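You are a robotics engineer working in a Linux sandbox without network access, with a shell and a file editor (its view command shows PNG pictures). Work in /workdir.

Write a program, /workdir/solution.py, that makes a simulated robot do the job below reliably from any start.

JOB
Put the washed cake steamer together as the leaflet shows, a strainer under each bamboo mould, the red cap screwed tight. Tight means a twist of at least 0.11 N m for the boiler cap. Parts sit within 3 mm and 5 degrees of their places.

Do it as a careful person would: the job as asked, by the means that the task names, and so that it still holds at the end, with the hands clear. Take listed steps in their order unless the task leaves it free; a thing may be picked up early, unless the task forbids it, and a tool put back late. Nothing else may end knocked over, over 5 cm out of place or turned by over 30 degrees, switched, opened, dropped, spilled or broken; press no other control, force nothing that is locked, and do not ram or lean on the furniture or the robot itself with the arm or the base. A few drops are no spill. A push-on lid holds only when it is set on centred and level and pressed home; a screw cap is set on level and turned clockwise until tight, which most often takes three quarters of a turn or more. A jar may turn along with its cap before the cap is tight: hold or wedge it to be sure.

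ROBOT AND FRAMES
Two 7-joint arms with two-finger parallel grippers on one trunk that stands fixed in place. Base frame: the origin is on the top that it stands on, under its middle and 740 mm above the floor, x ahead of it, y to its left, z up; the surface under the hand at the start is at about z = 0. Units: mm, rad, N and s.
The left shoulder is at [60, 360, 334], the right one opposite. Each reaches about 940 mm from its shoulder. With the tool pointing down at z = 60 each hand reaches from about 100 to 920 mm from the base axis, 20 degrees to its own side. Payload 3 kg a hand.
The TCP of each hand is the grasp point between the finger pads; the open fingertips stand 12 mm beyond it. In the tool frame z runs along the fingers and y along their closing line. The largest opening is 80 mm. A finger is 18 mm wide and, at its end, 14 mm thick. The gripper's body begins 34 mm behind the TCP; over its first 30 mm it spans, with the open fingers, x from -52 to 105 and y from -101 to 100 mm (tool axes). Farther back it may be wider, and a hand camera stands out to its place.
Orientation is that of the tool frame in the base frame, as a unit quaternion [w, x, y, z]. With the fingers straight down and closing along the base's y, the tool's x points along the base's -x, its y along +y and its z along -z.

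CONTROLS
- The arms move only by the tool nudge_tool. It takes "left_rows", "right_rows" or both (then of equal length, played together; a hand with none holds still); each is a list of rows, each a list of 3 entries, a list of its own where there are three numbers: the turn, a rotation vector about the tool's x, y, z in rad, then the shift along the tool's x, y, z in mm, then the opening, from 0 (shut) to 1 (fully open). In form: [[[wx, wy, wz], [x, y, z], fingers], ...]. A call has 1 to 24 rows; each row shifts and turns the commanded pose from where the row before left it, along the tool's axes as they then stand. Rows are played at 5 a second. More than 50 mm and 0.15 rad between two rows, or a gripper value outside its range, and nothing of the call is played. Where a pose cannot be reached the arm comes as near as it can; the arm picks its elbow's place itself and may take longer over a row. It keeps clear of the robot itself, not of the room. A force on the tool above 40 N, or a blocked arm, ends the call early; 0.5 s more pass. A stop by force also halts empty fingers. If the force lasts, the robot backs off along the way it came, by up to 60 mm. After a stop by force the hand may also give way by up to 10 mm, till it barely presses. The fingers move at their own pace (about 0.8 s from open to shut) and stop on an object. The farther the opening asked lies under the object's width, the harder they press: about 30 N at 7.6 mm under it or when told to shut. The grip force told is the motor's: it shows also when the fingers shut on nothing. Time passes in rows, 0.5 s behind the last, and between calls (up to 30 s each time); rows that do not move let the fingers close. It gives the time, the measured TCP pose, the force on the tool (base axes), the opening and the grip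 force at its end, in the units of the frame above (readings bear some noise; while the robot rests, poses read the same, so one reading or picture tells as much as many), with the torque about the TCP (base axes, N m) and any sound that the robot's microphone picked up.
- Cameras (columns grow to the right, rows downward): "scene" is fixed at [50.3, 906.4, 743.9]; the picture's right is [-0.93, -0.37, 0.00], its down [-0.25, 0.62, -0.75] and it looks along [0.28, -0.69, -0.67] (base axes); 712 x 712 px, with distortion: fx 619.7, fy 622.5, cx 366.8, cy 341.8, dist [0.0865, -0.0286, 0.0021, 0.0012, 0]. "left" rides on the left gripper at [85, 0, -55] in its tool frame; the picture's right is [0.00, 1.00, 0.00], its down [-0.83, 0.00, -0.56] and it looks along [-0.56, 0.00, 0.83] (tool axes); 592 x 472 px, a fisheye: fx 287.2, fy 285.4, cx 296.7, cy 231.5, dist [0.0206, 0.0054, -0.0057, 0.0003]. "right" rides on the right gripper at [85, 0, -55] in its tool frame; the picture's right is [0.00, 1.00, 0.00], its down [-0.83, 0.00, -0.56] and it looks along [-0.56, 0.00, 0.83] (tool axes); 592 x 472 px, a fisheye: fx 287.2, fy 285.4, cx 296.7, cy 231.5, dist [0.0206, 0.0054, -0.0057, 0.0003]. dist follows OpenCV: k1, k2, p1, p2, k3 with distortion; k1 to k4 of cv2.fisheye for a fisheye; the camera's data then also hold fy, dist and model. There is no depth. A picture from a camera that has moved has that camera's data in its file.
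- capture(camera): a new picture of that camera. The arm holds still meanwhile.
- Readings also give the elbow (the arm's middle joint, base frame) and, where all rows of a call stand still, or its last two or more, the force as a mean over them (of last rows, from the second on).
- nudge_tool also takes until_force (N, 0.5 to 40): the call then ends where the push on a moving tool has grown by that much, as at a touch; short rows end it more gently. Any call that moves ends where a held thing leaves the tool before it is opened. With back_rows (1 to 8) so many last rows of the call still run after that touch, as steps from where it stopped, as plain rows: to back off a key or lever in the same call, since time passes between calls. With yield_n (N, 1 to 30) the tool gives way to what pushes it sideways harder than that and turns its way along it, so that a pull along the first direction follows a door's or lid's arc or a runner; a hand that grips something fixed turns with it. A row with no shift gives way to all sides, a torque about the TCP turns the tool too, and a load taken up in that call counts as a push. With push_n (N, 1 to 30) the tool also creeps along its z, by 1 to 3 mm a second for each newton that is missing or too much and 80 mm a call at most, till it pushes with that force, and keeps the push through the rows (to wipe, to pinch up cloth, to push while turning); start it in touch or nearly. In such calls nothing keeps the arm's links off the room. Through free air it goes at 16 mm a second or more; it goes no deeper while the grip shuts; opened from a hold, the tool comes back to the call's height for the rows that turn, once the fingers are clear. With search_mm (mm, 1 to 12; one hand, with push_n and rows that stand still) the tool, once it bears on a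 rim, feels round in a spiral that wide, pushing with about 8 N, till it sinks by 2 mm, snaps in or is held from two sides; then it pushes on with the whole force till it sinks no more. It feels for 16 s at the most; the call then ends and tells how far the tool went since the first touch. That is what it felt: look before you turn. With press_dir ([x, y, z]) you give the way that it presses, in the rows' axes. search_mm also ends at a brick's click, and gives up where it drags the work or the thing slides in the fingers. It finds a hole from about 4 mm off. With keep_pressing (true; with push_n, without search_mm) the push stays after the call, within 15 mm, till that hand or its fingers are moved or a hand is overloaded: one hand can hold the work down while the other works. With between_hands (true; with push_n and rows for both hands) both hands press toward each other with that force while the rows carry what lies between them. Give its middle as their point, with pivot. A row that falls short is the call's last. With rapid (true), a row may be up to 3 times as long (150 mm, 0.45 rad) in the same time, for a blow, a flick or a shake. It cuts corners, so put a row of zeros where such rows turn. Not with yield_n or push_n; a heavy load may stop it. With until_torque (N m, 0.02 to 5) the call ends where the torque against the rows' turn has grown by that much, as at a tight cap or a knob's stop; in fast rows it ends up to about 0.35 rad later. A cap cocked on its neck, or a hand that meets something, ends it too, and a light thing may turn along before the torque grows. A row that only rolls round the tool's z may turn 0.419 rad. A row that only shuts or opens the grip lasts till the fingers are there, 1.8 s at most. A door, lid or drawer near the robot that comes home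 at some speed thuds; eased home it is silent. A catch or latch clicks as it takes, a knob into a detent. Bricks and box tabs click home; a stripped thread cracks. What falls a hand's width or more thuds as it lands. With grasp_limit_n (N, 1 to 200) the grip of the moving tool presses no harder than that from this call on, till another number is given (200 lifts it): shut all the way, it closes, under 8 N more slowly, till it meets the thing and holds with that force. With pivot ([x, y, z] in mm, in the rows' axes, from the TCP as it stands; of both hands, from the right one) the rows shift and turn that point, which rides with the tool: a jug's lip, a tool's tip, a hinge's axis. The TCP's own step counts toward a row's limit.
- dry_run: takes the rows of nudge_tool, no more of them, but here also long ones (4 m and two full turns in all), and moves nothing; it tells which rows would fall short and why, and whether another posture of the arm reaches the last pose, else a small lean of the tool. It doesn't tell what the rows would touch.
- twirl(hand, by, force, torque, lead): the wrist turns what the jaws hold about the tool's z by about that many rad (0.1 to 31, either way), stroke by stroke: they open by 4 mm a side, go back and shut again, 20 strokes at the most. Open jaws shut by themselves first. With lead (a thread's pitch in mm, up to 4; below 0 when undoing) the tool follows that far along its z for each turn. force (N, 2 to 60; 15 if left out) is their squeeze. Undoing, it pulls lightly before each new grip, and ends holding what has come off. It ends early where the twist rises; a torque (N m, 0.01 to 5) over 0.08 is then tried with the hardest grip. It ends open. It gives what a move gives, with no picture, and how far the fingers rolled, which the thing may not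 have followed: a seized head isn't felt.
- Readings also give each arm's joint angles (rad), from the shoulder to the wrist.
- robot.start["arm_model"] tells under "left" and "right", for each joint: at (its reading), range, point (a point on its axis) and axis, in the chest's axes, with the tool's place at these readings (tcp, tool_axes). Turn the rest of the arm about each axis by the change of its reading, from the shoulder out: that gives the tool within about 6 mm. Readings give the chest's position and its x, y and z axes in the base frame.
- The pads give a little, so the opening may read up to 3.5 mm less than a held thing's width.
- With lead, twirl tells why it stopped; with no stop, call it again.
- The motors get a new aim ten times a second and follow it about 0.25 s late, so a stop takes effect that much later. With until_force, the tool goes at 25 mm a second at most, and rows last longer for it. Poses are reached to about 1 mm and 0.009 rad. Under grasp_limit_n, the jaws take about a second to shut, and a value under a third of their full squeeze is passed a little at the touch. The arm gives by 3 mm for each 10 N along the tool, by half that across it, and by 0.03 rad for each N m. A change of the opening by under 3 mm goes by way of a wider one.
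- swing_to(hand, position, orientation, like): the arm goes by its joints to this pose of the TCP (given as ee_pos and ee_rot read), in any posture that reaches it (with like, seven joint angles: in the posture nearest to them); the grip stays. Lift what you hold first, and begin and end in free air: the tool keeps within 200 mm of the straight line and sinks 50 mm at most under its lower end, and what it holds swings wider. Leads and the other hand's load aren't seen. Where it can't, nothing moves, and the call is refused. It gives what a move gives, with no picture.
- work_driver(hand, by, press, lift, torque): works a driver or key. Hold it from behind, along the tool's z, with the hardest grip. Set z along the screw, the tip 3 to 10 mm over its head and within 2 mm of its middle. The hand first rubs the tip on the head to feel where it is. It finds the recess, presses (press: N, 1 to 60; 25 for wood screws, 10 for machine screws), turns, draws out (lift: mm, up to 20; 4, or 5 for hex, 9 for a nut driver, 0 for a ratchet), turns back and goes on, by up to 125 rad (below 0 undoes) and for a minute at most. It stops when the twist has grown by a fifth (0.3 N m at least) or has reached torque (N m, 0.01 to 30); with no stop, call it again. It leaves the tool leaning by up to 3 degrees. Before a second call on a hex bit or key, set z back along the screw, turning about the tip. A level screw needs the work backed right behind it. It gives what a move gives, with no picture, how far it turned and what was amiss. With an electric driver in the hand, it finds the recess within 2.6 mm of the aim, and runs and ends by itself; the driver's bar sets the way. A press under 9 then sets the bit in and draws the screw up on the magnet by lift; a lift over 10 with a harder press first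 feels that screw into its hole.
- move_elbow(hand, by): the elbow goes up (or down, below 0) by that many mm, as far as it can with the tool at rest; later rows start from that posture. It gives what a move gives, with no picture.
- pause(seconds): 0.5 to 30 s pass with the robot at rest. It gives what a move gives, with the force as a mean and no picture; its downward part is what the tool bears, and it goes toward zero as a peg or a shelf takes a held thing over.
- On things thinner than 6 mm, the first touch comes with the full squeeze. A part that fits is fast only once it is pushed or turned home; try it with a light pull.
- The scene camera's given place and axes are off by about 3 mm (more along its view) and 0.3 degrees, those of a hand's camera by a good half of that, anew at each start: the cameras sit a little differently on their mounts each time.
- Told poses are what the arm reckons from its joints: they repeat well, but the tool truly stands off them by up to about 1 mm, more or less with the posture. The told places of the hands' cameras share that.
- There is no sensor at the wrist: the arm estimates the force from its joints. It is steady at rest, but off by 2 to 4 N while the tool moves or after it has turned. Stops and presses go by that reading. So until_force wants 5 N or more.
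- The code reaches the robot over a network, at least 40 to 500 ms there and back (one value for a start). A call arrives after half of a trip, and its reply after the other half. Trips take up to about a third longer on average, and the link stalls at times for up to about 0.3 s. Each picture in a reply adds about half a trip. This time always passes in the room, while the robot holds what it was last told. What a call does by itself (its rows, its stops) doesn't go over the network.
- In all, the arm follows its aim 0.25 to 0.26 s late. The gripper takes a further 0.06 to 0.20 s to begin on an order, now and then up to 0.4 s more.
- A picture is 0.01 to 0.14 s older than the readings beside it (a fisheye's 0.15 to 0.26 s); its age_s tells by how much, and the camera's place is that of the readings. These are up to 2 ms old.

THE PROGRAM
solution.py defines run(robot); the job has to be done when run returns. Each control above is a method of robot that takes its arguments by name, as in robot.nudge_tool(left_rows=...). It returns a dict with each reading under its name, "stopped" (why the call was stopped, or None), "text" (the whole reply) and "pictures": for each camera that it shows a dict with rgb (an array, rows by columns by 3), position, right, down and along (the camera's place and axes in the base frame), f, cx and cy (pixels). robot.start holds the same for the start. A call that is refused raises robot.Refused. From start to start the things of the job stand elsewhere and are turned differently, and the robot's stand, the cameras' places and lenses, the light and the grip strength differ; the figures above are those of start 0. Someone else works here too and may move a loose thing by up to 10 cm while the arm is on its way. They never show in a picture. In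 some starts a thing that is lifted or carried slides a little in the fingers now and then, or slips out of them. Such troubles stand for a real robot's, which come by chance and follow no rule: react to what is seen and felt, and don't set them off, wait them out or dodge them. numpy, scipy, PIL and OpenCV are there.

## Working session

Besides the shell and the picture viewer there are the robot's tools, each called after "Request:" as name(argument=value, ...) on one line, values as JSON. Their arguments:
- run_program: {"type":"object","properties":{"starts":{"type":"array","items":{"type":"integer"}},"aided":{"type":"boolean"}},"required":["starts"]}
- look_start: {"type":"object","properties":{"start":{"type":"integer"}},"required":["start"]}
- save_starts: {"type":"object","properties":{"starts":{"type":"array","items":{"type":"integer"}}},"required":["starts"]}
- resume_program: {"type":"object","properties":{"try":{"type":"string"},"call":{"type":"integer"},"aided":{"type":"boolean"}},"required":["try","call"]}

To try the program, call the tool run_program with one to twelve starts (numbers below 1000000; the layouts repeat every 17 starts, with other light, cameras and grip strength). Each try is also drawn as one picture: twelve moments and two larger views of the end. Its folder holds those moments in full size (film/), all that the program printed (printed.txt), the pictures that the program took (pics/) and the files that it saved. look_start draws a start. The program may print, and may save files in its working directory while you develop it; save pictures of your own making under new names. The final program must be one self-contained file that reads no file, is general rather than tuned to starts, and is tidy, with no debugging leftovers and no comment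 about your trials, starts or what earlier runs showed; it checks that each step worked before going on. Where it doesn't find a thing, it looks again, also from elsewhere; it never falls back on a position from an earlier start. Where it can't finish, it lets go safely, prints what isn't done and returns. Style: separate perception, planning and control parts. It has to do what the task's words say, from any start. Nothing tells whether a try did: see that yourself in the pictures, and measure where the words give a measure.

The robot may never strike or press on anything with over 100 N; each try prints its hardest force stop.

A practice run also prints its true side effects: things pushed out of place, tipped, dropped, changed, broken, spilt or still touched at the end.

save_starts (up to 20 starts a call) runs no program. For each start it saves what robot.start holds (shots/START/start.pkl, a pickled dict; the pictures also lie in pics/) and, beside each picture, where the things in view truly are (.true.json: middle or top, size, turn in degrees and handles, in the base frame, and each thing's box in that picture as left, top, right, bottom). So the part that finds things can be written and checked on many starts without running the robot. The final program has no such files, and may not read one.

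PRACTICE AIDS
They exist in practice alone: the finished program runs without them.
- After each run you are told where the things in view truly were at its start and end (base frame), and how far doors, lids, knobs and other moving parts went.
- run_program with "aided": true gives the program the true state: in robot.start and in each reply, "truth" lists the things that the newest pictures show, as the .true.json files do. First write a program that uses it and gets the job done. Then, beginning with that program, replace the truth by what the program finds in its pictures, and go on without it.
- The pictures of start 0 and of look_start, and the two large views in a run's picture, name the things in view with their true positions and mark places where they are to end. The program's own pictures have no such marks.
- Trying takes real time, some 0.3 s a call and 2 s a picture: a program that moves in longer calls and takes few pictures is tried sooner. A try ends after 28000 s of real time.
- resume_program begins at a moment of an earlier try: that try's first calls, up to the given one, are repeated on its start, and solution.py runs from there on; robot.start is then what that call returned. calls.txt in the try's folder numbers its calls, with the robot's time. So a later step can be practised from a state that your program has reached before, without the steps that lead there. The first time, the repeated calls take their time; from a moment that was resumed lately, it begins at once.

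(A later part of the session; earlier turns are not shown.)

Request:
run_program(starts=[97,98,99,100,101,102,103,104])

```text
start 97: the program ran to its end; ended at 766 s after 372 calls; force stops 0; side effects: none; picture: runs/022_start97/film.png
truly, at the start (base frame, mm): nozzle plate middle [412.0, 193.0, 26.0], turned -7.0 degrees; steam strainer middle [128.0, 155.0, 10.0], turned 138.0 degrees; bamboo mould middle [427.0, -385.0, 42.0], turned -119.0 degrees; steam strainer middle [423.0, 66.0, 14.0], turned -73.0 degrees; bamboo mould middle [410.0, -515.0, 42.0], turned -46.0 degrees; steam strainer middle [203.0, -193.0, 10.0], turned -79.0 degrees; bamboo mould middle [333.0, -386.0, 42.0], turned -177.0 degrees; steam strainer middle [124.0, -104.0, 10.0], turned 103.0 degrees; bamboo mould middle [219.0, -365.0, 42.0], turned 148.0 degrees; boiler cap middle [194.0, -451.0, 13.0], turned 167.0 degrees; mould tray middle [335.0, -497.0, 7.0], turned -90.0 degrees; steamer leaflet middle [655.0, -159.0, 133.0], turned -94.0 degrees; steamer boiler middle [335.0, -175.0, 57.0], turned -90.0 degrees; nozzle tray middle [355.0, 145.0, 7.0], turned -90.0 degrees
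truly, at the end (base frame, mm): nozzle plate middle [335.0, -140.0, 109.0], turned -90.0 degrees; bamboo mould middle [377.0, -197.0, 138.0], turned -72.0 degrees; steam strainer middle [377.0, -197.0, 110.0], turned -14.0 degrees; bamboo mould middle [293.0, -198.0, 138.0], turned 6.0 degrees; steam strainer middle [293.0, -198.0, 110.0], turned -70.0 degrees; bamboo mould middle [377.0, -82.0, 138.0], turned -26.0 degrees; bamboo mould middle [292.0, -83.0, 138.0], turned 0.0 degrees; boiler cap middle [335.0, -275.0, 111.0], turned -48.0 degrees
#49 Trouble: the seat for the cap is not where it was
#372 The steamer is put together.
cpu 200 s

start 98: the program ran to its end; ended at 666 s after 283 calls; force stops 0; side effects: none; picture: runs/022_start98/film.png
truly, at the start (base frame, mm): nozzle plate middle [403.0, 180.0, 26.0], turned 109.0 degrees; steam strainer middle [232.0, 359.0, 10.0], turned 95.0 degrees; bamboo mould middle [392.0, -588.0, 42.0], turned -37.0 degrees; steam strainer middle [494.0, 28.0, 14.0], turned 172.0 degrees; bamboo mould middle [476.0, -290.0, 38.0], turned 71.0 degrees; steam strainer middle [217.0, -105.0, 10.0], turned 30.0 degrees; bamboo mould middle [258.0, -441.0, 42.0], turned -180.0 degrees; steam strainer middle [317.0, 11.0, 14.0], turned 80.0 degrees; bamboo mould middle [211.0, -580.0, 42.0], turned -35.0 degrees; boiler cap middle [150.0, -99.0, 9.0], turned 24.0 degrees; steamer leaflet middle [658.0, -176.0, 133.0], turned -91.0 degrees; steamer boiler middle [335.0, -175.0, 57.0], turned -90.0 degrees; mould tray middle [319.0, -517.0, 7.0], turned -98.0 degrees; nozzle tray middle [355.0, 145.0, 7.0], turned -90.0 degrees
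truly, at the end (base frame, mm): nozzle plate middle [335.0, -140.0, 109.0], turned 89.0 degrees; steam strainer middle [378.0, -83.0, 110.0], turned 148.0 degrees; bamboo mould middle [392.0, -588.0, 42.0], turned -37.0 degrees; steam strainer middle [375.0, -199.0, 110.0], turned 120.0 degrees; bamboo mould middle [476.0, -290.0, 38.0], turned 71.0 degrees; steam strainer middle [299.0, -83.0, 123.0], turned -127.0 degrees; bamboo mould middle [258.0, -441.0, 42.0], turned -180.0 degrees; steam strainer middle [292.0, -197.0, 110.0], turned 80.0 degrees; bamboo mould middle [211.0, -580.0, 42.0], turned -35.0 degrees; boiler cap middle [334.0, -275.0, 111.0], turned 92.0 degrees
truly, parts that move: hall door lever turns from 0 (shut) to 40 (open) degrees: -0 at the start, -0 to -0 on the way, -0 at the end
#180 Trouble: the strainer has left the fingers
#190 Trouble: the strainer is the other way up than it seemed
#197 Trouble: the strainer is the other way up than it seemed
#204 Trouble: the strainer is the other way up than it seemed
#211 Trouble: the strainer is the other way up than it seemed
#245 Trouble: the strainer sits 11 mm high, 4 mm aside and leans by 2 degrees
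#281 Trouble: the strainer sits 11 mm high, 4 mm aside and leans by 2 degrees
#283 Not done: strainer not fitted, mould not fitted, mould not fitted, mould not fitted, mould not fitted
cpu 206 s

start 99: the program ran to its end; ended at 724 s after 329 calls; force stops 0; side effects: none; picture: runs/022_start99/film.png
truly, at the start (base frame, mm): nozzle plate middle [414.0, 369.0, 26.0], turned -74.0 degrees; steam strainer middle [226.0, 442.0, 14.0], turned -34.0 degrees; bamboo mould middle [497.0, -193.0, 42.0], turned -92.0 degrees; steam strainer middle [251.0, 549.0, 10.0], turned -172.0 degrees; bamboo mould middle [236.0, -370.0, 42.0], turned -111.0 degrees; steam strainer middle [214.0, 384.0, 14.0], turned 127.0 degrees; bamboo mould middle [406.0, -275.0, 42.0], turned -16.0 degrees; steam strainer middle [195.0, 242.0, 14.0], turned -55.0 degrees; bamboo mould middle [497.0, -407.0, 42.0], turned -31.0 degrees; boiler cap middle [422.0, -407.0, 13.0], turned -6.0 degrees; steamer leaflet middle [659.0, 42.0, 133.0], turned -86.0 degrees; mould tray middle [347.0, -291.0, 7.0], turned -91.0 degrees; steamer boiler middle [335.0, 25.0, 57.0], turned -90.0 degrees
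truly, at the end (base frame, mm): nozzle plate middle [335.0, 60.0, 109.0], turned 90.0 degrees; bamboo mould middle [294.0, 119.0, 138.0], turned -25.0 degrees; bamboo mould middle [377.0, 3.0, 138.0], turned 160.0 degrees; steam strainer middle [293.0, 3.0, 110.0], turned 165.0 degrees; bamboo mould middle [293.0, 2.0, 138.0], turned -53.0 degrees; steam strainer middle [377.0, 2.0, 110.0], turned -101.0 degrees; bamboo mould middle [378.0, 118.0, 138.0], turned 20.0 degrees; boiler cap middle [335.0, -75.0, 111.0], turned 62.0 degrees
#24 Trouble: the left arm fell short: out of reach
#26 Trouble: the left arm fell short: out of reach
#241 Trouble: the mould has left the fingers
#329 The steamer is put together.
cpu 202 s

start 100: the program ran to its end; ended at 673 s after 295 calls; force stops 0; side effects: none; picture: runs/022_start100/film.png
truly, at the start (base frame, mm): nozzle plate middle [410.0, 337.0, 26.0], turned -90.0 degrees; steam strainer middle [241.0, 225.0, 14.0], turned -135.0 degrees; bamboo mould middle [482.0, 32.0, 38.0], turned -32.0 degrees; steam strainer middle [278.0, 360.0, 14.0], turned -54.0 degrees; bamboo mould middle [318.0, -371.0, 42.0], turned -106.0 degrees; steam strainer middle [221.0, 401.0, 14.0], turned 92.0 degrees; bamboo mould middle [390.0, -210.0, 42.0], turned -101.0 degrees; steam strainer middle [156.0, 130.0, 10.0], turned 70.0 degrees; bamboo mould middle [478.0, -271.0, 42.0], turned 2.0 degrees; boiler cap middle [204.0, -275.0, 13.0], turned 47.0 degrees; steamer leaflet middle [658.0, 62.0, 133.0], turned -87.0 degrees; mould tray middle [350.0, -288.0, 7.0], turned -90.0 degrees
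truly, at the end (base frame, mm): nozzle plate middle [334.0, 59.0, 109.0], turned -91.0 degrees; steam strainer middle [292.0, 2.0, 110.0], turned 164.0 degrees; bamboo mould middle [376.0, 1.0, 138.0], turned 20.0 degrees; steam strainer middle [376.0, 1.0, 110.0], turned -24.0 degrees; bamboo mould middle [293.0, 119.0, 138.0], turned -128.0 degrees; bamboo mould middle [377.0, 118.0, 138.0], turned -4.0 degrees; bamboo mould middle [292.0, 2.0, 138.0], turned 2.0 degrees; boiler cap middle [333.0, -75.0, 111.0], turned 91.0 degrees
#295 The steamer is put together.
cpu 158 s

start 101: the program ran to its end; ended at 763 s after 374 calls; force stops 0; side effects: none; picture: runs/022_start101/film.png
truly, at the start (base frame, mm): nozzle plate middle [420.0, 145.0, 26.0], turned -90.0 degrees; steam strainer middle [386.0, 282.0, 14.0], turned -133.0 degrees; bamboo mould middle [189.0, -555.0, 42.0], turned 124.0 degrees; steam strainer middle [176.0, -233.0, 10.0], turned 27.0 degrees; bamboo mould middle [463.0, -467.0, 42.0], turned 105.0 degrees; steam strainer middle [121.0, 245.0, 10.0], turned 148.0 degrees; bamboo mould middle [480.0, -292.0, 38.0], turned -73.0 degrees; steam strainer middle [171.0, -143.0, 10.0], turned -15.0 degrees; bamboo mould middle [374.0, -572.0, 42.0], turned 26.0 degrees; boiler cap middle [136.0, -489.0, 9.0], turned 91.0 degrees; steamer leaflet middle [675.0, -202.0, 133.0], turned -89.0 degrees; mould tray middle [356.0, -516.0, 7.0], turned -102.0 degrees; steamer boiler middle [335.0, -175.0, 57.0], turned -90.0 degrees; nozzle tray middle [355.0, 145.0, 7.0], turned -90.0 degrees
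truly, at the end (base frame, mm): nozzle plate middle [336.0, -141.0, 109.0], turned -90.0 degrees; steam strainer middle [377.0, -199.0, 110.0], turned -141.0 degrees; bamboo mould middle [294.0, -83.0, 138.0], turned -131.0 degrees; steam strainer middle [378.0, -84.0, 110.0], turned 39.0 degrees; bamboo mould middle [292.0, -199.0, 138.0], turned 113.0 degrees; steam strainer middle [294.0, -83.0, 110.0], turned -83.0 degrees; bamboo mould middle [377.0, -199.0, 138.0], turned -13.0 degrees; steam strainer middle [293.0, -199.0, 110.0], turned -22.0 degrees; bamboo mould middle [379.0, -83.0, 138.0], turned 12.0 degrees; boiler cap middle [334.0, -276.0, 111.0], turned 99.0 degrees
truly, parts that move: hall door lever turns from 0 (shut) to 40 (open) degrees: -0 at the start, -0 to -0 on the way, -0 at the end
#164 Trouble: the strainer is no longer where it was
#374 The steamer is put together.
cpu 205 s

start 102: the program ran to its end; ended at 673 s after 304 calls; force stops 0; side effects: none; picture: runs/022_start102/film.png
truly, at the start (base frame, mm): nozzle plate middle [415.0, 401.0, 27.0], turned -165.0 degrees; steam strainer middle [54.0, 96.0, 10.0], turned 54.0 degrees; bamboo mould middle [486.0, -223.0, 42.0], turned -77.0 degrees; steam strainer middle [195.0, 354.0, 14.0], turned 100.0 degrees; bamboo mould middle [348.0, -402.0, 42.0], turned 15.0 degrees; bamboo mould middle [273.0, -397.0, 42.0], turned -90.0 degrees; steam strainer middle [363.0, 208.0, 14.0], turned 1.0 degrees; bamboo mould middle [246.0, -196.0, 42.0], turned -17.0 degrees; boiler cap middle [178.0, -85.0, 9.0], turned -12.0 degrees; steamer leaflet middle [653.0, 35.0, 133.0], turned -94.0 degrees; steamer boiler middle [335.0, 25.0, 57.0], turned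 -90.0 degrees; mould tray middle [355.0, -295.0, 7.0], turned -90.0 degrees
truly, at the end (base frame, mm): nozzle plate middle [334.0, 59.0, 109.0], turned 89.0 degrees; steam strainer middle [375.0, 1.0, 110.0], turned 31.0 degrees; bamboo mould middle [293.0, 118.0, 138.0], turned 28.0 degrees; steam strainer middle [292.0, 1.0, 110.0], turned 138.0 degrees; bamboo mould middle [376.0, 118.0, 138.0], turned -158.0 degrees; steam strainer middle [376.0, 118.0, 110.0], turned 33.0 degrees; bamboo mould middle [292.0, 0.0, 138.0], turned 180.0 degrees; steam strainer middle [293.0, 118.0, 110.0], turned -29.0 degrees; bamboo mould middle [374.0, 0.0, 138.0], turned 79.0 degrees; boiler cap middle [332.0, -75.0, 111.0], turned 25.0 degrees
#304 The steamer is put together.
cpu 173 s

start 103: the program ran to its end; ended at 644 s after 306 calls; force stops 0; side effects: none; picture: runs/022_start103/film.png
truly, at the start (base frame, mm): nozzle plate middle [406.0, 365.0, 26.0], turned -72.0 degrees; steam strainer middle [205.0, 404.0, 14.0], turned 12.0 degrees; bamboo mould middle [242.0, -303.0, 42.0], turned 94.0 degrees; steam strainer middle [166.0, 125.0, 10.0], turned -118.0 degrees; bamboo mould middle [390.0, -435.0, 42.0], turned -59.0 degrees; steam strainer middle [139.0, 21.0, 10.0], turned -145.0 degrees; bamboo mould middle [489.0, 73.0, 38.0], turned 61.0 degrees; steam strainer middle [491.0, 137.0, 10.0], turned -175.0 degrees; bamboo mould middle [305.0, -414.0, 42.0], turned -7.0 degrees; boiler cap middle [485.0, -55.0, 9.0], turned -59.0 degrees; steamer leaflet middle [670.0, 46.0, 133.0], turned -87.0 degrees; steamer boiler middle [335.0, 25.0, 57.0], turned -90.0 degrees; mould tray middle [348.0, -306.0, 7.0], turned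 -89.0 degrees
truly, at the end (base frame, mm): nozzle plate middle [333.0, 60.0, 109.0], turned 89.0 degrees; bamboo mould middle [374.0, 0.0, 138.0], turned 87.0 degrees; steam strainer middle [291.0, 2.0, 110.0], turned -107.0 degrees; bamboo mould middle [375.0, 118.0, 138.0], turned -126.0 degrees; steam strainer middle [375.0, 1.0, 110.0], turned 141.0 degrees; bamboo mould middle [292.0, 119.0, 138.0], turned 39.0 degrees; steam strainer middle [292.0, 119.0, 110.0], turned -159.0 degrees; bamboo mould middle [292.0, 1.0, 138.0], turned -165.0 degrees; boiler cap middle [331.0, -75.0, 111.0], turned -51.0 degrees
#306 The steamer is put together.
cpu 168 s

start 104: the program ran to its end; ended at 643 s after 302 calls; force stops 0; side effects: none; picture: runs/022_start104/film.png
truly, at the start (base frame, mm): nozzle plate middle [409.0, 249.0, 26.0], turned 177.0 degrees; steam strainer middle [228.0, 209.0, 14.0], turned 93.0 degrees; bamboo mould middle [447.0, -533.0, 42.0], turned -18.0 degrees; steam strainer middle [113.0, 232.0, 10.0], turned -72.0 degrees; bamboo mould middle [385.0, -438.0, 42.0], turned -86.0 degrees; steam strainer middle [149.0, -24.0, 10.0], turned 64.0 degrees; bamboo mould middle [144.0, -100.0, 38.0], turned -13.0 degrees; steam strainer middle [154.0, 35.0, 10.0], turned 48.0 degrees; bamboo mould middle [238.0, -417.0, 42.0], turned -134.0 degrees; boiler cap middle [201.0, -175.0, 9.0], turned -175.0 degrees; steamer leaflet middle [670.0, -87.0, 133.0], turned -91.0 degrees; mould tray middle [339.0, -406.0, 7.0], turned -87.0 degrees; steamer boiler middle [335.0, -75.0, 57.0], turned -90.0 degrees
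truly, at the end (base frame, mm): nozzle plate middle [335.0, -40.0, 109.0], turned 90.0 degrees; steam strainer middle [376.0, -98.0, 110.0], turned 64.0 degrees; bamboo mould middle [377.0, -98.0, 138.0], turned 4.0 degrees; steam strainer middle [294.0, 18.0, 110.0], turned 1.0 degrees; bamboo mould middle [292.0, -98.0, 138.0], turned -34.0 degrees; bamboo mould middle [294.0, 18.0, 138.0], turned 48.0 degrees; steam strainer middle [292.0, -98.0, 110.0], turned 49.0 degrees; bamboo mould middle [378.0, 18.0, 138.0], turned 136.0 degrees; boiler cap middle [334.0, -175.0, 111.0], turned -157.0 degrees
#302 The steamer is put together.
cpu 182 s
```

```bash
cd /workdir; sed -n '/#178 /,/#245 /p' runs/022_start98/trace.txt | grep -v "v0.00" | sed 's/head pan.*//; s/F\[.*\]//' | cut -c1-150 | grep -v "travel swing" | head -120
```

```text
  #178 t462 take/back_out/move nudge l 6 rows  [216.5, -103.8, 121.6] w31.5  
  #179 t0 fit_on/bring/look captu l  
      in_hand strainer [ 214.8 -104.1  105.1] lean 0.2 moved [-1.1 -0.6  0.5] e0.18 c0.13 v0.95 s0.16 
      in_hand strainer [ 213.9 -103.9  105.5] lean 3.1 moved [-2.  -0.4  2.9] e0.19 c0.13 v0.95 s0.17 
>>> Trouble: the strainer has left the fingers
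  #182 t0 search/views_over/shots_over captu l  
      locate strainer [289.3 -83.4  95. ] lean 2.8 moved [-4.3 -1.3 -8.1] e0.37 c0.18 v0.93 s0.29 
      strangers strainer [  99.8 -107.2    1.3] lean 0.1 moved [-1.4 -1.1  1.3] e0.69 c0.69 v1.00 s0.69 
      strangers strainer [  99.9 -107.2    1.5] lean 0.0 moved [0.  0.  0.2] e0.68 c0.68 v1.00 s0.68 
  #183 t478 do/take/set_fingers nudge l 1 rows  [236.0, -137.4, 176.7] w45.2  
  #186 t0 do/take/look captu l  
      right_way_round strainer [  99.3 -107.     1.3] lean 0.1 moved [-0.6  0.2 -0.2] e0.80 c0.44 v1.00 s0.66 
      locate strainer [  99.3 -107.     1.3] lean 0.1 moved [-0.6  0.2 -0.2] e0.80 c0.44 v1.00 s0.66 
  #187 t0 work/do/take dry_r l  every row is in reach
  #188 t495 feel_way/enter/move nudge l 5 rows {'until_force': 10} [99.0, -106.7, 63.6] w45.2  
  #189 t496 feel_way/enter/move nudge l 2 rows {'until_force': 10} [99.5, -107.1, 44.3] w45.2  
  #190 t0 do/take/look captu l  
      right_way_round strainer [  99.  -107.5    1.8] lean 0.1 moved [-0.3 -0.5  0.5] e0.79 c0.11 v1.00 s0.52 
      locate strainer [  99.4 -108.5   20.1] lean 180.0 moved [ 0.1 -1.5 -0.2] e0.81 c0.81 v1.00 s0.81 
>>> Trouble: the strainer is the other way up than it seemed
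  #191 t498 recover/free_hands/set_fingers nudge l 1 rows  [99.4, -107.1, 44.3] w57.4  
  #192 t499 free_hands/back_out/move nudge l 2 rows  [99.1, -107.2, 63.8] w57.4  
  #193 t500 free_hands/back_out/move nudge l 5 rows  [115.7, -123.8, 123.6] w57.4  
  #194 t504 put_aside/take/set_fingers nudge l 1 rows  [115.5, -123.9, 123.4] w45.2  
  #197 t0 put_aside/take/look captu l  
      right_way_round strainer [ 100.5 -107.9    0.6] lean 1.0 moved [ 1.1  0.6 -0.5] e0.73 c0.50 v1.00 s0.64 
      locate strainer [ 100.5 -107.9    0.6] lean 1.0 moved [ 1.1  0.6 -0.5] e0.73 c0.50 v1.00 s0.64 
>>> Trouble: the strainer is the other way up than it seemed
  #200 t0 do/take/look captu l  
      right_way_round strainer [  98.6 -107.3    0.7] lean 1.0 moved [-1.9  0.7  0.1] e0.79 c0.35 v1.00 s0.61 
      locate strainer [  98.6 -107.3    0.7] lean 1.0 moved [-1.9  0.7  0.1] e0.79 c0.35 v1.00 s0.61 
  #201 t0 work/do/take dry_r l  every row is in reach
  #202 t523 feel_way/enter/move nudge l 5 rows {'until_force': 10} [98.1, -107.3, 62.6] w45.2  
  #203 t524 feel_way/enter/move nudge l 2 rows {'until_force': 10} [98.0, -107.3, 43.7] w45.2  
  #204 t0 do/take/look captu l  
      right_way_round strainer [  99.3 -107.     0.5] lean 1.0 moved [ 0.7  0.2 -0.2] e0.67 c0.28 v1.00 s0.51 
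      locate strainer [  99.2 -107.9   20.1] lean 179.0 moved [ 0.8 -1.   0.4] e0.81 c0.81 v1.00 s0.81 
>>> Trouble: the strainer is the other way up than it seemed
  #205 t526 recover/free_hands/set_fingers nudge l 1 rows  [98.0, -107.2, 43.8] w57.4  
  #206 t526 free_hands/back_out/move nudge l 2 rows  [98.8, -106.6, 62.7] w57.4  
  #207 t528 free_hands/back_out/move nudge l 5 rows  [115.9, -124.2, 122.3] w57.4  
  #208 t532 put_aside/take/set_fingers nudge l 1 rows  [116.0, -124.4, 122.4] w45.2  
  #211 t0 put_aside/take/look captu l  
      right_way_round strainer [ 100.9 -108.9    1. ] lean 1.5 moved [ 1.5 -0.7 -0. ] e0.71 c0.56 v1.00 s0.65 
      locate strainer [ 100.9 -108.9    1. ] lean 1.5 moved [ 1.5 -0.7 -0. ] e0.71 c0.56 v1.00 s0.65 
>>> Trouble: the strainer is the other way up than it seemed
  #214 t0 do/take/look captu l  
      right_way_round strainer [  99.  -107.7    0.9] lean 1.6 moved [-1.8  1.2 -0.2] e0.78 c0.40 v1.00 s0.63 
      locate strainer [  99.  -107.7    0.9] lean 1.6 moved [-1.8  1.2 -0.2] e0.78 c0.40 v1.00 s0.63 
  #215 t0 work/do/take dry_r l  every row is in reach
  #216 t548 feel_way/enter/move nudge l 5 rows {'until_force': 10} [98.8, -107.3, 63.4] w45.2  
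  #217 t550 feel_way/enter/move nudge l 2 rows {'until_force': 10} [98.8, -107.0, 44.6] w45.2  
  #218 t0 do/take/look captu l  
      right_way_round strainer [  99.  -107.9    0.8] lean 1.6 moved [-0.  -0.2 -0.1] e0.69 c0.34 v1.00 s0.55 
      locate strainer [  99.  -107.9    0.8] lean 1.6 moved [-0.  -0.2 -0.1] e0.69 c0.34 v1.00 s0.55 
  #219 t552 feel_way/enter/move nudge l 7 rows {'until_force': 10} [98.9, -107.2, 18.2] w45.2  
  #220 t554 take/grip/set_fingers nudge l 1 rows  [98.9, -107.2, 18.3] w31.4  
  #221 t556 take/back_out/move nudge l 5 rows  [98.7, -106.9, 63.1] w31.4  
  #222 t558 take/back_out/move nudge l 7 rows  [116.3, -124.6, 123.6] w31.4  
  #223 t0 fit_on/bring/look captu l  
      in_hand strainer [ 115.7 -123.9  104.7] lean 2.5 moved [-0.1  1.2 -1.2] e0.71 c0.31 v0.94 s0.55 
      in_hand strainer [ 115.3 -122.1  103.3] lean 2.7 moved [-0.5  3.  -0.7] e0.75 c0.30 v0.95 s0.57 
  #225 t0 fit_on/over_seat/look captu l  
      in_hand strainer [268.6 -75.6 159.8] lean 0.1 moved [-0.3  0.2  0. ] e0.78 c0.29 v0.95 s0.58 
      in_hand strainer [268.  -75.4 159.4] lean 1.1 moved [-0.9  0.4  1.6] e0.78 c0.29 v0.96 s0.58 
      locate_seat nozzle_shape [293.2 -81.6  86.8] yaw 0.0 moved [-0.3  0.4 -0.3] e0.90 c0.91 v1.00 s0.91
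  #226 t562 fit_on/enter/move nudge l 2 rows  [296.1, -82.3, 179.7] w31.4  
  #227 t0 fit_on/over_seat/look captu l  
      in_hand strainer [291.6 -81.3 159.5] lean 0.3 moved [-0.3 -0.2 -0.2] e0.78 c0.31 v0.96 s0.60 
      in_hand strainer [291.1 -81.1 159.2] lean 0.7 moved [-0.8  0.1  1.5] e0.79 c0.32 v0.96 s0.60 
      locate_seat nozzle_shape [293.1 -81.7  86.9] yaw 0.0 moved [-0.1 -0.1  0.1] e0.88 c0.95 v1.00 s0.91
  #228 t565 fit_on/enter/move nudge l 9 rows {'until_force': 10} [297.1, -82.7, 144.8] w31.4  
  #229 t0 fit_on/over_seat/look captu l  
      in_hand strainer [292.3 -81.6 124.2] lean 0.4 moved [-0.4  0.2 -0.3] e0.74 c0.30 v0.96 s0.57 
      in_hand strainer [291.9 -81.2 124.1] lean 1.0 moved [-0.8  0.7  1.5] e0.77 c0.31 v0.96 s0.58 
      locate_seat nozzle_shape [293.  -81.7  86.8] yaw 0.0 moved [-0.1  0.  -0.1] e0.87 c0.96 v1.00 s0.90
  #230 t567 do/fit_on/move nudge l 2 rows {'until_force': 10} [296.9, -82.5, 138.5] w31.4  
  #231 t568 do/fit_on/move nudge l 10 rows {'until_force': 6} [297.0, -83.0, 131.3] w31.4  stopped in row 5 (left hand): the force on the tool changed
  #232 t570 do/fit_on/move nudge l 4 rows  [297.0, -82.9, 145.6] w31.4  
  #233 t0 fit_on/over_seat/look captu l  
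      in_hand strainer [292.1 -81.5 124.9] lean 0.2 moved [-0.2  0.2 -0.1] e0.78 c0.35 v0.96 s0.61 
      in_hand strainer [291.9 -81.4 124.7] lean 0.5 moved [-0.4  0.2  1.8] e0.77 c0.35 v0.98 s0.60 
      locate_seat nozzle_shape [292.5 -81.7  86.2] yaw 0.0 moved [-0.5  0.  -0.6] e0.83 c0.95 v1.00 s0.88
  #234 t571 do/fit_on/move nudge l 2 rows {'until_force': 10} [296.7, -82.9, 138.6] w31.4  
  #235 t573 do/fit_on/move nudge l 10 rows {'until_force': 6} [296.2, -83.1, 131.5] w31.4  stopped in row 5 (left hand): the force on the tool changed
  #236 t574 do/fit_on/move nudge l 4 rows  [296.2, -82.7, 144.7] w31.4  
  #237 t0 fit_on/over_seat/look captu l  
      in_hand strainer [291.3 -81.5 123.7] lean 0.3 moved [-0.2 -0.1 -0.2] e0.78 c0.26 v0.96 s0.57 
      in_hand strainer [291.3 -81.5 123.7] lean 0.4 moved [-0.3 -0.1  1.8] e0.78 c0.26 v0.96 s0.57 
      locate_seat nozzle_shape [292.5 -81.6  86. ] yaw 0.0 moved [-0.   0.1 -0.2] e0.81 c0.92 v0.60 s0.85
  #238 t576 do/fit_on/move nudge l 2 rows {'until_force': 10} [296.7, -82.9, 138.3] w31.4  
  #239 t578 do/fit_on/move nudge l 10 rows {'until_force': 6} [296.9, -83.0, 131.4] w31.4  stopped in row 5 (left hand): the force on the tool changed
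  #240 t595 do/fit_on/feel_in nudge l 3 rows {'push_n': 10, 'search_mm': 4, 'press_dir': [0.015200399368133985, 0.00806539553151877, 0.999851937665757
  #241 t596 release/let_go/set_fingers nudge l 1 rows  [298.7, -83.5, 131.0] w45.2  
  #242 t598 fit_on/release/move nudge l 4 rows  [298.3, -82.6, 176.8] w45.2  
  #243 t0 fit_on/release/look captu l  
  #244 t599 release/back_out/move nudge l 2 rows  [271.9, -75.1, 176.6] w45.2  
  #245 t0 fit_on/release/look captu l  
```

```bash
cd /workdir && ls && wc -l src/*.py && cat src/16_sight.py
```

```text
build.py
dev
e1.py
ed.py
explore_base.py
fake.py
geo.py
kin0.py
layouts.py
logs.py
m1.py
m10.py
m11.py
m12.py
m13.py
m14.py
m15.py
m16.py
m17.py
m18.py
m19.py
m2.py
m20.py
m21.py
m22.py
m23.py
m24.py
m25.py
m3.py
m30.py
m31.py
m32.py
m33.py
m34.py
m35.py
m36.py
m37.py
m38.py
m39.py
m4.py
m40.py
m41.py
m5.py
m6.py
m7.py
m8.py
m9.py
mc_a.txt
mc_b.txt
my
p3.py
p4.py
pdata.py
pics
probes
q1.py
q2.py
q3.py
q4.py
q5.py
q6.py
q7.py
q8.py
replay.py
runs
sheet.py
shots
solution.py
src
start0
t1.py
t_arm.py
t_feas.py
t_mc.py
t_right.py
t_right2.py
t_right3.py
t_way.py
t_why.py
t_why2.py
   130 src/00_head.py
   174 src/05_things.py
   133 src/10_view.py
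   133 src/12_shapes.py
    98 src/14_fit.py
    68 src/15_map.py
   240 src/16_sight.py
   115 src/20_arm.py
   518 src/25_plan.py
   135 src/30_hand.py
   466 src/35_job.py
  2210 total


# ======================================================================================
# Perception: keeping the scene up to date
# ======================================================================================

TABLE = np.array([(-90.0, -860.0), (880.0, 720.0)])     # the corners of what is surveyed
FOUND, STILL_THERE = 0.52, 0.4      # the scores of a thing that is new, and of one where it is expected


@dataclass
class Shot:
    """A hand camera's picture, with the state of the hand."""
    side: str
    picture: dict
    tool: np.ndarray
    width: float
    load: list


@dataclass
class Camera:
    """What is learnt about a hand's camera."""
    told: np.ndarray        # its pose in the tool frame, as told and as it truly is
    true: np.ndarray
    gain: np.ndarray        # takes out its colour cast


def spins(degrees, at=np.eye(4)):
    return [pose(rotation=turn_z(angle)) @ at for angle in np.radians(degrees)]


def stances(kind, fallen):
    """Sets of poses in which a thing can rest on the origin, leaving open which end is which."""
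    if kind is PLATE:
        return [spins(range(0, 180, 4))]
    return [[pose()], spins(range(0, 180, 10), tipped(kind, np.pi / 2))][:1 + fallen]


def nearest_views(views, point, count=2):
    return sorted((view for view in views if view.sees(point[None])[0]),
                  key=lambda view: np.linalg.norm(view.position - point))[:count]


def fit_thing(views, kind, starts, play, hiders=(), frame=None):
    """Fits a thing. A round one keeps the spin of the first start, whichever way its holes are turned."""
    turns = spins(range(0, 60, 10) if kind is STRAINER else [0])
    play = np.append(play[:5], max(play[5], 0.05)) if kind is STRAINER else play
    match = fit(views, SHAPES[kind], [start @ spin for start in starts for spin in turns], play, hiders, frame)
    if kind is not PLATE:
        match.pose = pose(match.pose[:3, 3], starts[0][:3, :3] @ aligned(match.pose[:3, 2] @ starts[0][:3, :3]))
    return match


def right_way_round(views, thing, play, hiders):
    """The pose of a cap or strainer, turned end for end if a view shows that it has been taken the wrong way round."""
    for view in reversed(views):
        facing = Thing(thing.kind, foot_toward(thing, 2 * thing.middle - view.position))
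        if top_shows(thing.kind, carry(invert(facing.pose), view.position)[0]):
            match = fit_thing([view], thing.kind, [facing.pose], play, hiders)
            if match.in_view > 0.6:
                mouth = judge([view], lambda eye: ring(CAP_BORE, CAP.height), match.pose).edges
                return end_for_end(facing) if (mouth > 0.2 if thing.kind is CAP else match.colours < 0.3) else facing.pose
    return thing.pose


class Sight:
    def __init__(self, scene):
        self.scene = scene
        self.cameras = {}

    def view(self, shot):
        camera = self.cameras[shot.side]
        tool = mean_pose([shot.tool, told_place(shot.picture) @ invert(camera.told)])
        return View(shot.picture, tool @ camera.true, camera.gain, tool, shot.width, shot.load)

    def calibrate(self, side, shots):
        """Learns a hand camera's true place from the wide open fingers, and its colour cast from all that is pale."""
        told = mean_pose([invert(shot.tool) @ told_place(shot.picture) for shot in shots])
        views = [View(shot.picture, told) for shot in shots]
        starts = [pose(offset) for offset in itertools.product((0, -4, 4), repeat=3)]
        pads = fit(views, pads_shape, starts, spread(1.5, 1.5), tries=400)
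        logs = np.vstack([view.logs()[::4, ::4].reshape(-1, 3) for view in views])
        casts = logs - logs.mean(1, keepdims=True)
        pale = (np.linalg.norm(casts, axis=1) < 0.25) & (logs.mean(1) > 4.6) & (logs.max(1) < 5.5)
        true = shifted(told, -pads.pose[:3, 3] * (pads.score > FOUND))
        self.cameras[side] = Camera(told, true, np.exp(-np.median(casts[pale], 0)))

    def hiders(self, *without):
        """The solids that may stand before what is looked at."""
        scene = self.scene
        feet = [Solid(pose(shoulder * [1, 1, 0]), radius, 0, height)
                for shoulder in scene.shoulders for radius, height in ((68, shoulder[2]), (95, 14))]
        boiler = [] if scene.boiler is None else [Solid(scene.boiler, BOILER_HALF - 4, 0, BOILER_RIM - 4)]
        return feet + boiler + scene.fixtures() + scene.thing_solids(*without)

    # ---- the furniture

    def survey(self, views, overview):
        """Finds the walls, the boiler, the leaflet and the trays, as far as the views show them."""
        scene, top = self.scene, TopView(views, *TABLE)
        right = TopView(views, (150, TABLE[0, 1]), (600, -420)).wall(RIGHT)
        right = scene.walls[0] if right is None else right
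        front = TopView(views, (620, right[1, 3] + 30), (TABLE[1, 0], right[1, 3] + 260)).wall(AHEAD)
        scene.walls = [right, scene.walls[1] if front is None else front]
        scene.boiler = scene.leaflet = None
        boiler = fit(views, open_boiler_shape, top.proposals(boiler_shape, spins(range(0, 360, 4)), 3, 10), spread(2, spin=0.02))
        if boiler.score < FOUND:
            return
        scene.boiler = pose(boiler.pose[:3, 3] * [1, 1, 0], boiler.pose[:3, :3])
        ahead = TopView(views, (boiler.pose[0, 3] + 160, TABLE[0, 1]), TABLE[1])
        starts = [shifted(start, (0, aside, 0)) for aside in (0, -150, 150)
                  for start in ahead.proposals(leaflet_shape, spins(range(-21, 22, 3)), 6, 30)]
        leaflet = fit([*views, overview], leaflet_shape, starts, spread((4, 40), spin=0.02), self.hiders(), tries=2000)
        if leaflet.score < 0.62:
            return
        scene.leaflet = leaflet.pose
        trays = [fit(views, tray_shape, [start], spread(2, spin=0.02), self.hiders())
                 for start in top.proposals(tray_shape, spins(range(-90, 90, 3)), 4, 100)]
        trays = [tray for tray in trays if not scene.on_boiler(tray.pose[:3, 3]) and tray.score > FOUND]
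        scene.trays = [pose(tray.pose[:3, 3] * [1, 1, 0], tray.pose[:3, :3]) for tray in trays[:2]]

    def locate_boiler(self, views):
        """Measures the boiler near its last place, or else wherever it is now. Tells whether it has."""
        scene, play = self.scene, spread(2.5, 0.7, spin=0.015)
        hiders = scene.thing_solids()
        match = fit(views, boiler_shape, [scene.boiler], play, hiders, tries=2000)
        if match.score < 0.55:
            top = TopView(views, scene.boiler[:2, 3] - 300, scene.boiler[:2, 3] + 300)
            starts = top.proposals(boiler_shape, spins(range(-40, 41, 4), pose(rotation=scene.boiler[:3, :3])), 3, 10)
            match = fit(views, boiler_shape, [match.pose, *starts], spread(2, spin=0.02), hiders)
        if match.score > 0.45:
            singles = [fit([view], boiler_shape, [match.pose], play / 2, hiders) for view in views]
            at = mean_pose([each.pose for each in singles if each.score > match.score - 0.1] or [match.pose])
            scene.move_boiler(pose(at[:3, 3] * [1, 1, 0], at[:3, :3]))
        return match.score > 0.45

    # ---- the loose things

    def take_stock(self, views, low, high):
        """Enters what stands between two corners and is not yet known. One too many of a kind has been moved."""
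        scene, top = self.scene, TopView(views, low, high)
        for kind in COUNTS:
            if not scene.missing(kind) and not scene.loose(kind):
                continue
            fallen = scene.disturbed and scene.missing(kind) > 0
            matches = [match for poses in stances(kind, fallen) for match in self.strangers(views, top, kind, poses, fallen)]
            for match in sorted(matches, key=lambda match: -match.score):
                thing = Thing(kind, match.pose, tumbled=fallen and kind in (CAP, STRAINER))
                if self.is_vacant(thing) and (scene.missing(kind) or self.forget_absent(views, thing)):
                    scene.things.append(thing)

    def strangers(self, views, top, kind, poses, fallen):
        """Good matches for a kind of thing, in one of some stances, at vacant places."""
        scene, hiders = self.scene, self.hiders()
        play = spread(2.5, 2.5, 0.06, 0.08) if fallen else spread(2, 1, 0.015, 0.05)
        for level in (2, BOILER_RIM + 2)[:1 + fallen]:
            for start in top.proposals(SHAPES[kind], [shifted(at, level * UP) for at in poses], 2 if kind is PLATE else 30, 12):
                ground = scene.ground(start[:3, 3])
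                thing = Thing(kind, shifted(start, (ground - level) * UP))
                if abs(ground - level) < 10 and self.is_vacant(thing):
                    near = nearest_views(views, thing.middle)
                    match = fit_thing(near, kind, [thing.pose], play, hiders)
                    if fallen and kind in (CAP, STRAINER) and match.edges > STILL_THERE:
                        thing.pose = right_way_round(near[::-1], Thing(kind, match.pose), play / 2, hiders)
                        match = fit_thing(near, kind, [thing.pose], play / 2, hiders)
                    if match.score > FOUND and match.in_view > (0.35 if kind is MOULD else 0.55):
                        yield match

    def is_vacant(self, thing):
        """Whether nothing that is known stands in a thing's place."""
        solids = self.hiders() + self.scene.boiler_solids()
        return min(solid.distance(thing.middle[None])[0] for solid in solids) > min(thing.kind.radius - 3, thing.kind.height / 2 - 4)

    def forget_absent(self, views, newcomer):
        """Forgets the nearest loose thing like a newcomer that the views do not show at its place. Tells whether there was one."""
        for thing in sorted(self.scene.loose(newcomer.kind), key=lambda thing: np.linalg.norm(thing.middle - newcomer.middle)):
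            if np.linalg.norm(thing.middle - newcomer.middle) < 220 and not self.locate(nearest_views(views, thing.middle), thing):
                self.scene.things.remove(thing)
                return True
        return False

    def locate(self, views, thing, play=None, least=STILL_THERE):
        """Measures a thing near its last place. Tells whether it is still there."""
        if play is None:
            tilt = 0.02 if thing.kind is PLATE or lean(thing.pose) > 0.05 else 0.004
            lying = thing.quarters == 1
            play = spread(4 if lying else 2.2, 0.8, tilt, 0.03 * (lying or thing.kind is PLATE))
        hiders = self.hiders(thing)
        start = right_way_round(views, thing, play, hiders) if thing.tumbled else thing.pose
        match = fit_thing(views, thing.kind, [start], play, hiders)
        unmoved = separation(match.pose, start)[0] < 2.5      # then its edges will do, for a shadow dulls the colours
        there = max(match.score, match.edges * unmoved) > least
        if there:
            thing.pose = match.pose
        return there

    def find_on_seat(self, views, kind, seat):
        """Enters and gives a thing that is found on or just over a seat, where none is known; None if there is none."""
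        thing = Thing(kind, shifted(seat, 3 * UP))
        if any(np.linalg.norm(other.middle - thing.middle) < 20 for other in self.scene.things if other.kind is kind):
            return None
        if not self.locate(views, thing, spread(2, 3, 0.06, 0.02), 0.6):
            return None
        self.scene.things.append(thing)
        return thing

    def locate_plate(self, views, plate):
        """Measures the fitted plate, and with it the boiler. Tells whether it has."""
        seen = Thing(PLATE, plate.pose)
        match = fit_thing(views, PLATE, [seen.pose], spread(2.5, 0.8, 0.004, 0.015), self.scene.thing_solids(plate))
        if match.score > STILL_THERE:
            seen.pose = match.pose
            self.scene.move_boiler(settled(seen, 0) @ invert(settled(plate, 0)) @ self.scene.boiler)
        return match.score > STILL_THERE

    def in_hand(self, view, kind, grasp):
        """The tool's pose in the frame of the thing that it holds, which may have slid down in the fingers."""
        at = view.tool @ invert(grasp)
        across = view.tool[:3, 1]
        ahead = unit(np.cross(across, UP))
        frame = pose(view.tool[:3, 3], np.column_stack([ahead, across, np.cross(ahead, across)]))
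        view.load, spin = [], 0.03 * (kind is PLATE)
        kept = fit_thing([view], kind, [at], spread((1, 0.5), 0.8, (0.008, 0.012), spin), frame=frame)
        slides = [shifted(at, -way * UP) for way in np.arange(2, min(kind.height, 32), 6)]
        slid = fit_thing([view], kind, slides, spread((2.5, 0.5), 2, (0.015, 0.07), 4 * spin), frame=frame)
        match = slid if slid.edges > kept.edges + 0.04 else kept
        at = match.pose if match.score > STILL_THERE else at
        view.load = solids_of(Thing(kind, at))
        return invert(at) @ view.tool

    def locate_seat(self, views, thing, guess, support):
        """The seat for a held thing, measured on the neck, nozzle or strainer that it goes over; None if that is not there."""
        kind, hiders = thing.kind, self.scene.thing_solids(thing, support)
        if kind is MOULD:
            match, rise = fit_thing(views, STRAINER, [guess], spread(2.5, 0.7, 0.01), hiders), 0
        else:
            shape, rise = (neck_shape, CAP_SEAT[2]) if kind is CAP else (nozzle_shape, NOZZLE_FOOT)
            match = fit(views, shape, [shifted(guess, -rise * UP)], spread(3, 0.7), hiders, tries=2000)
        return pose(match.pose[:3, 3] + rise * UP, guess[:3, :3]) if match.score > STILL_THERE else None
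```

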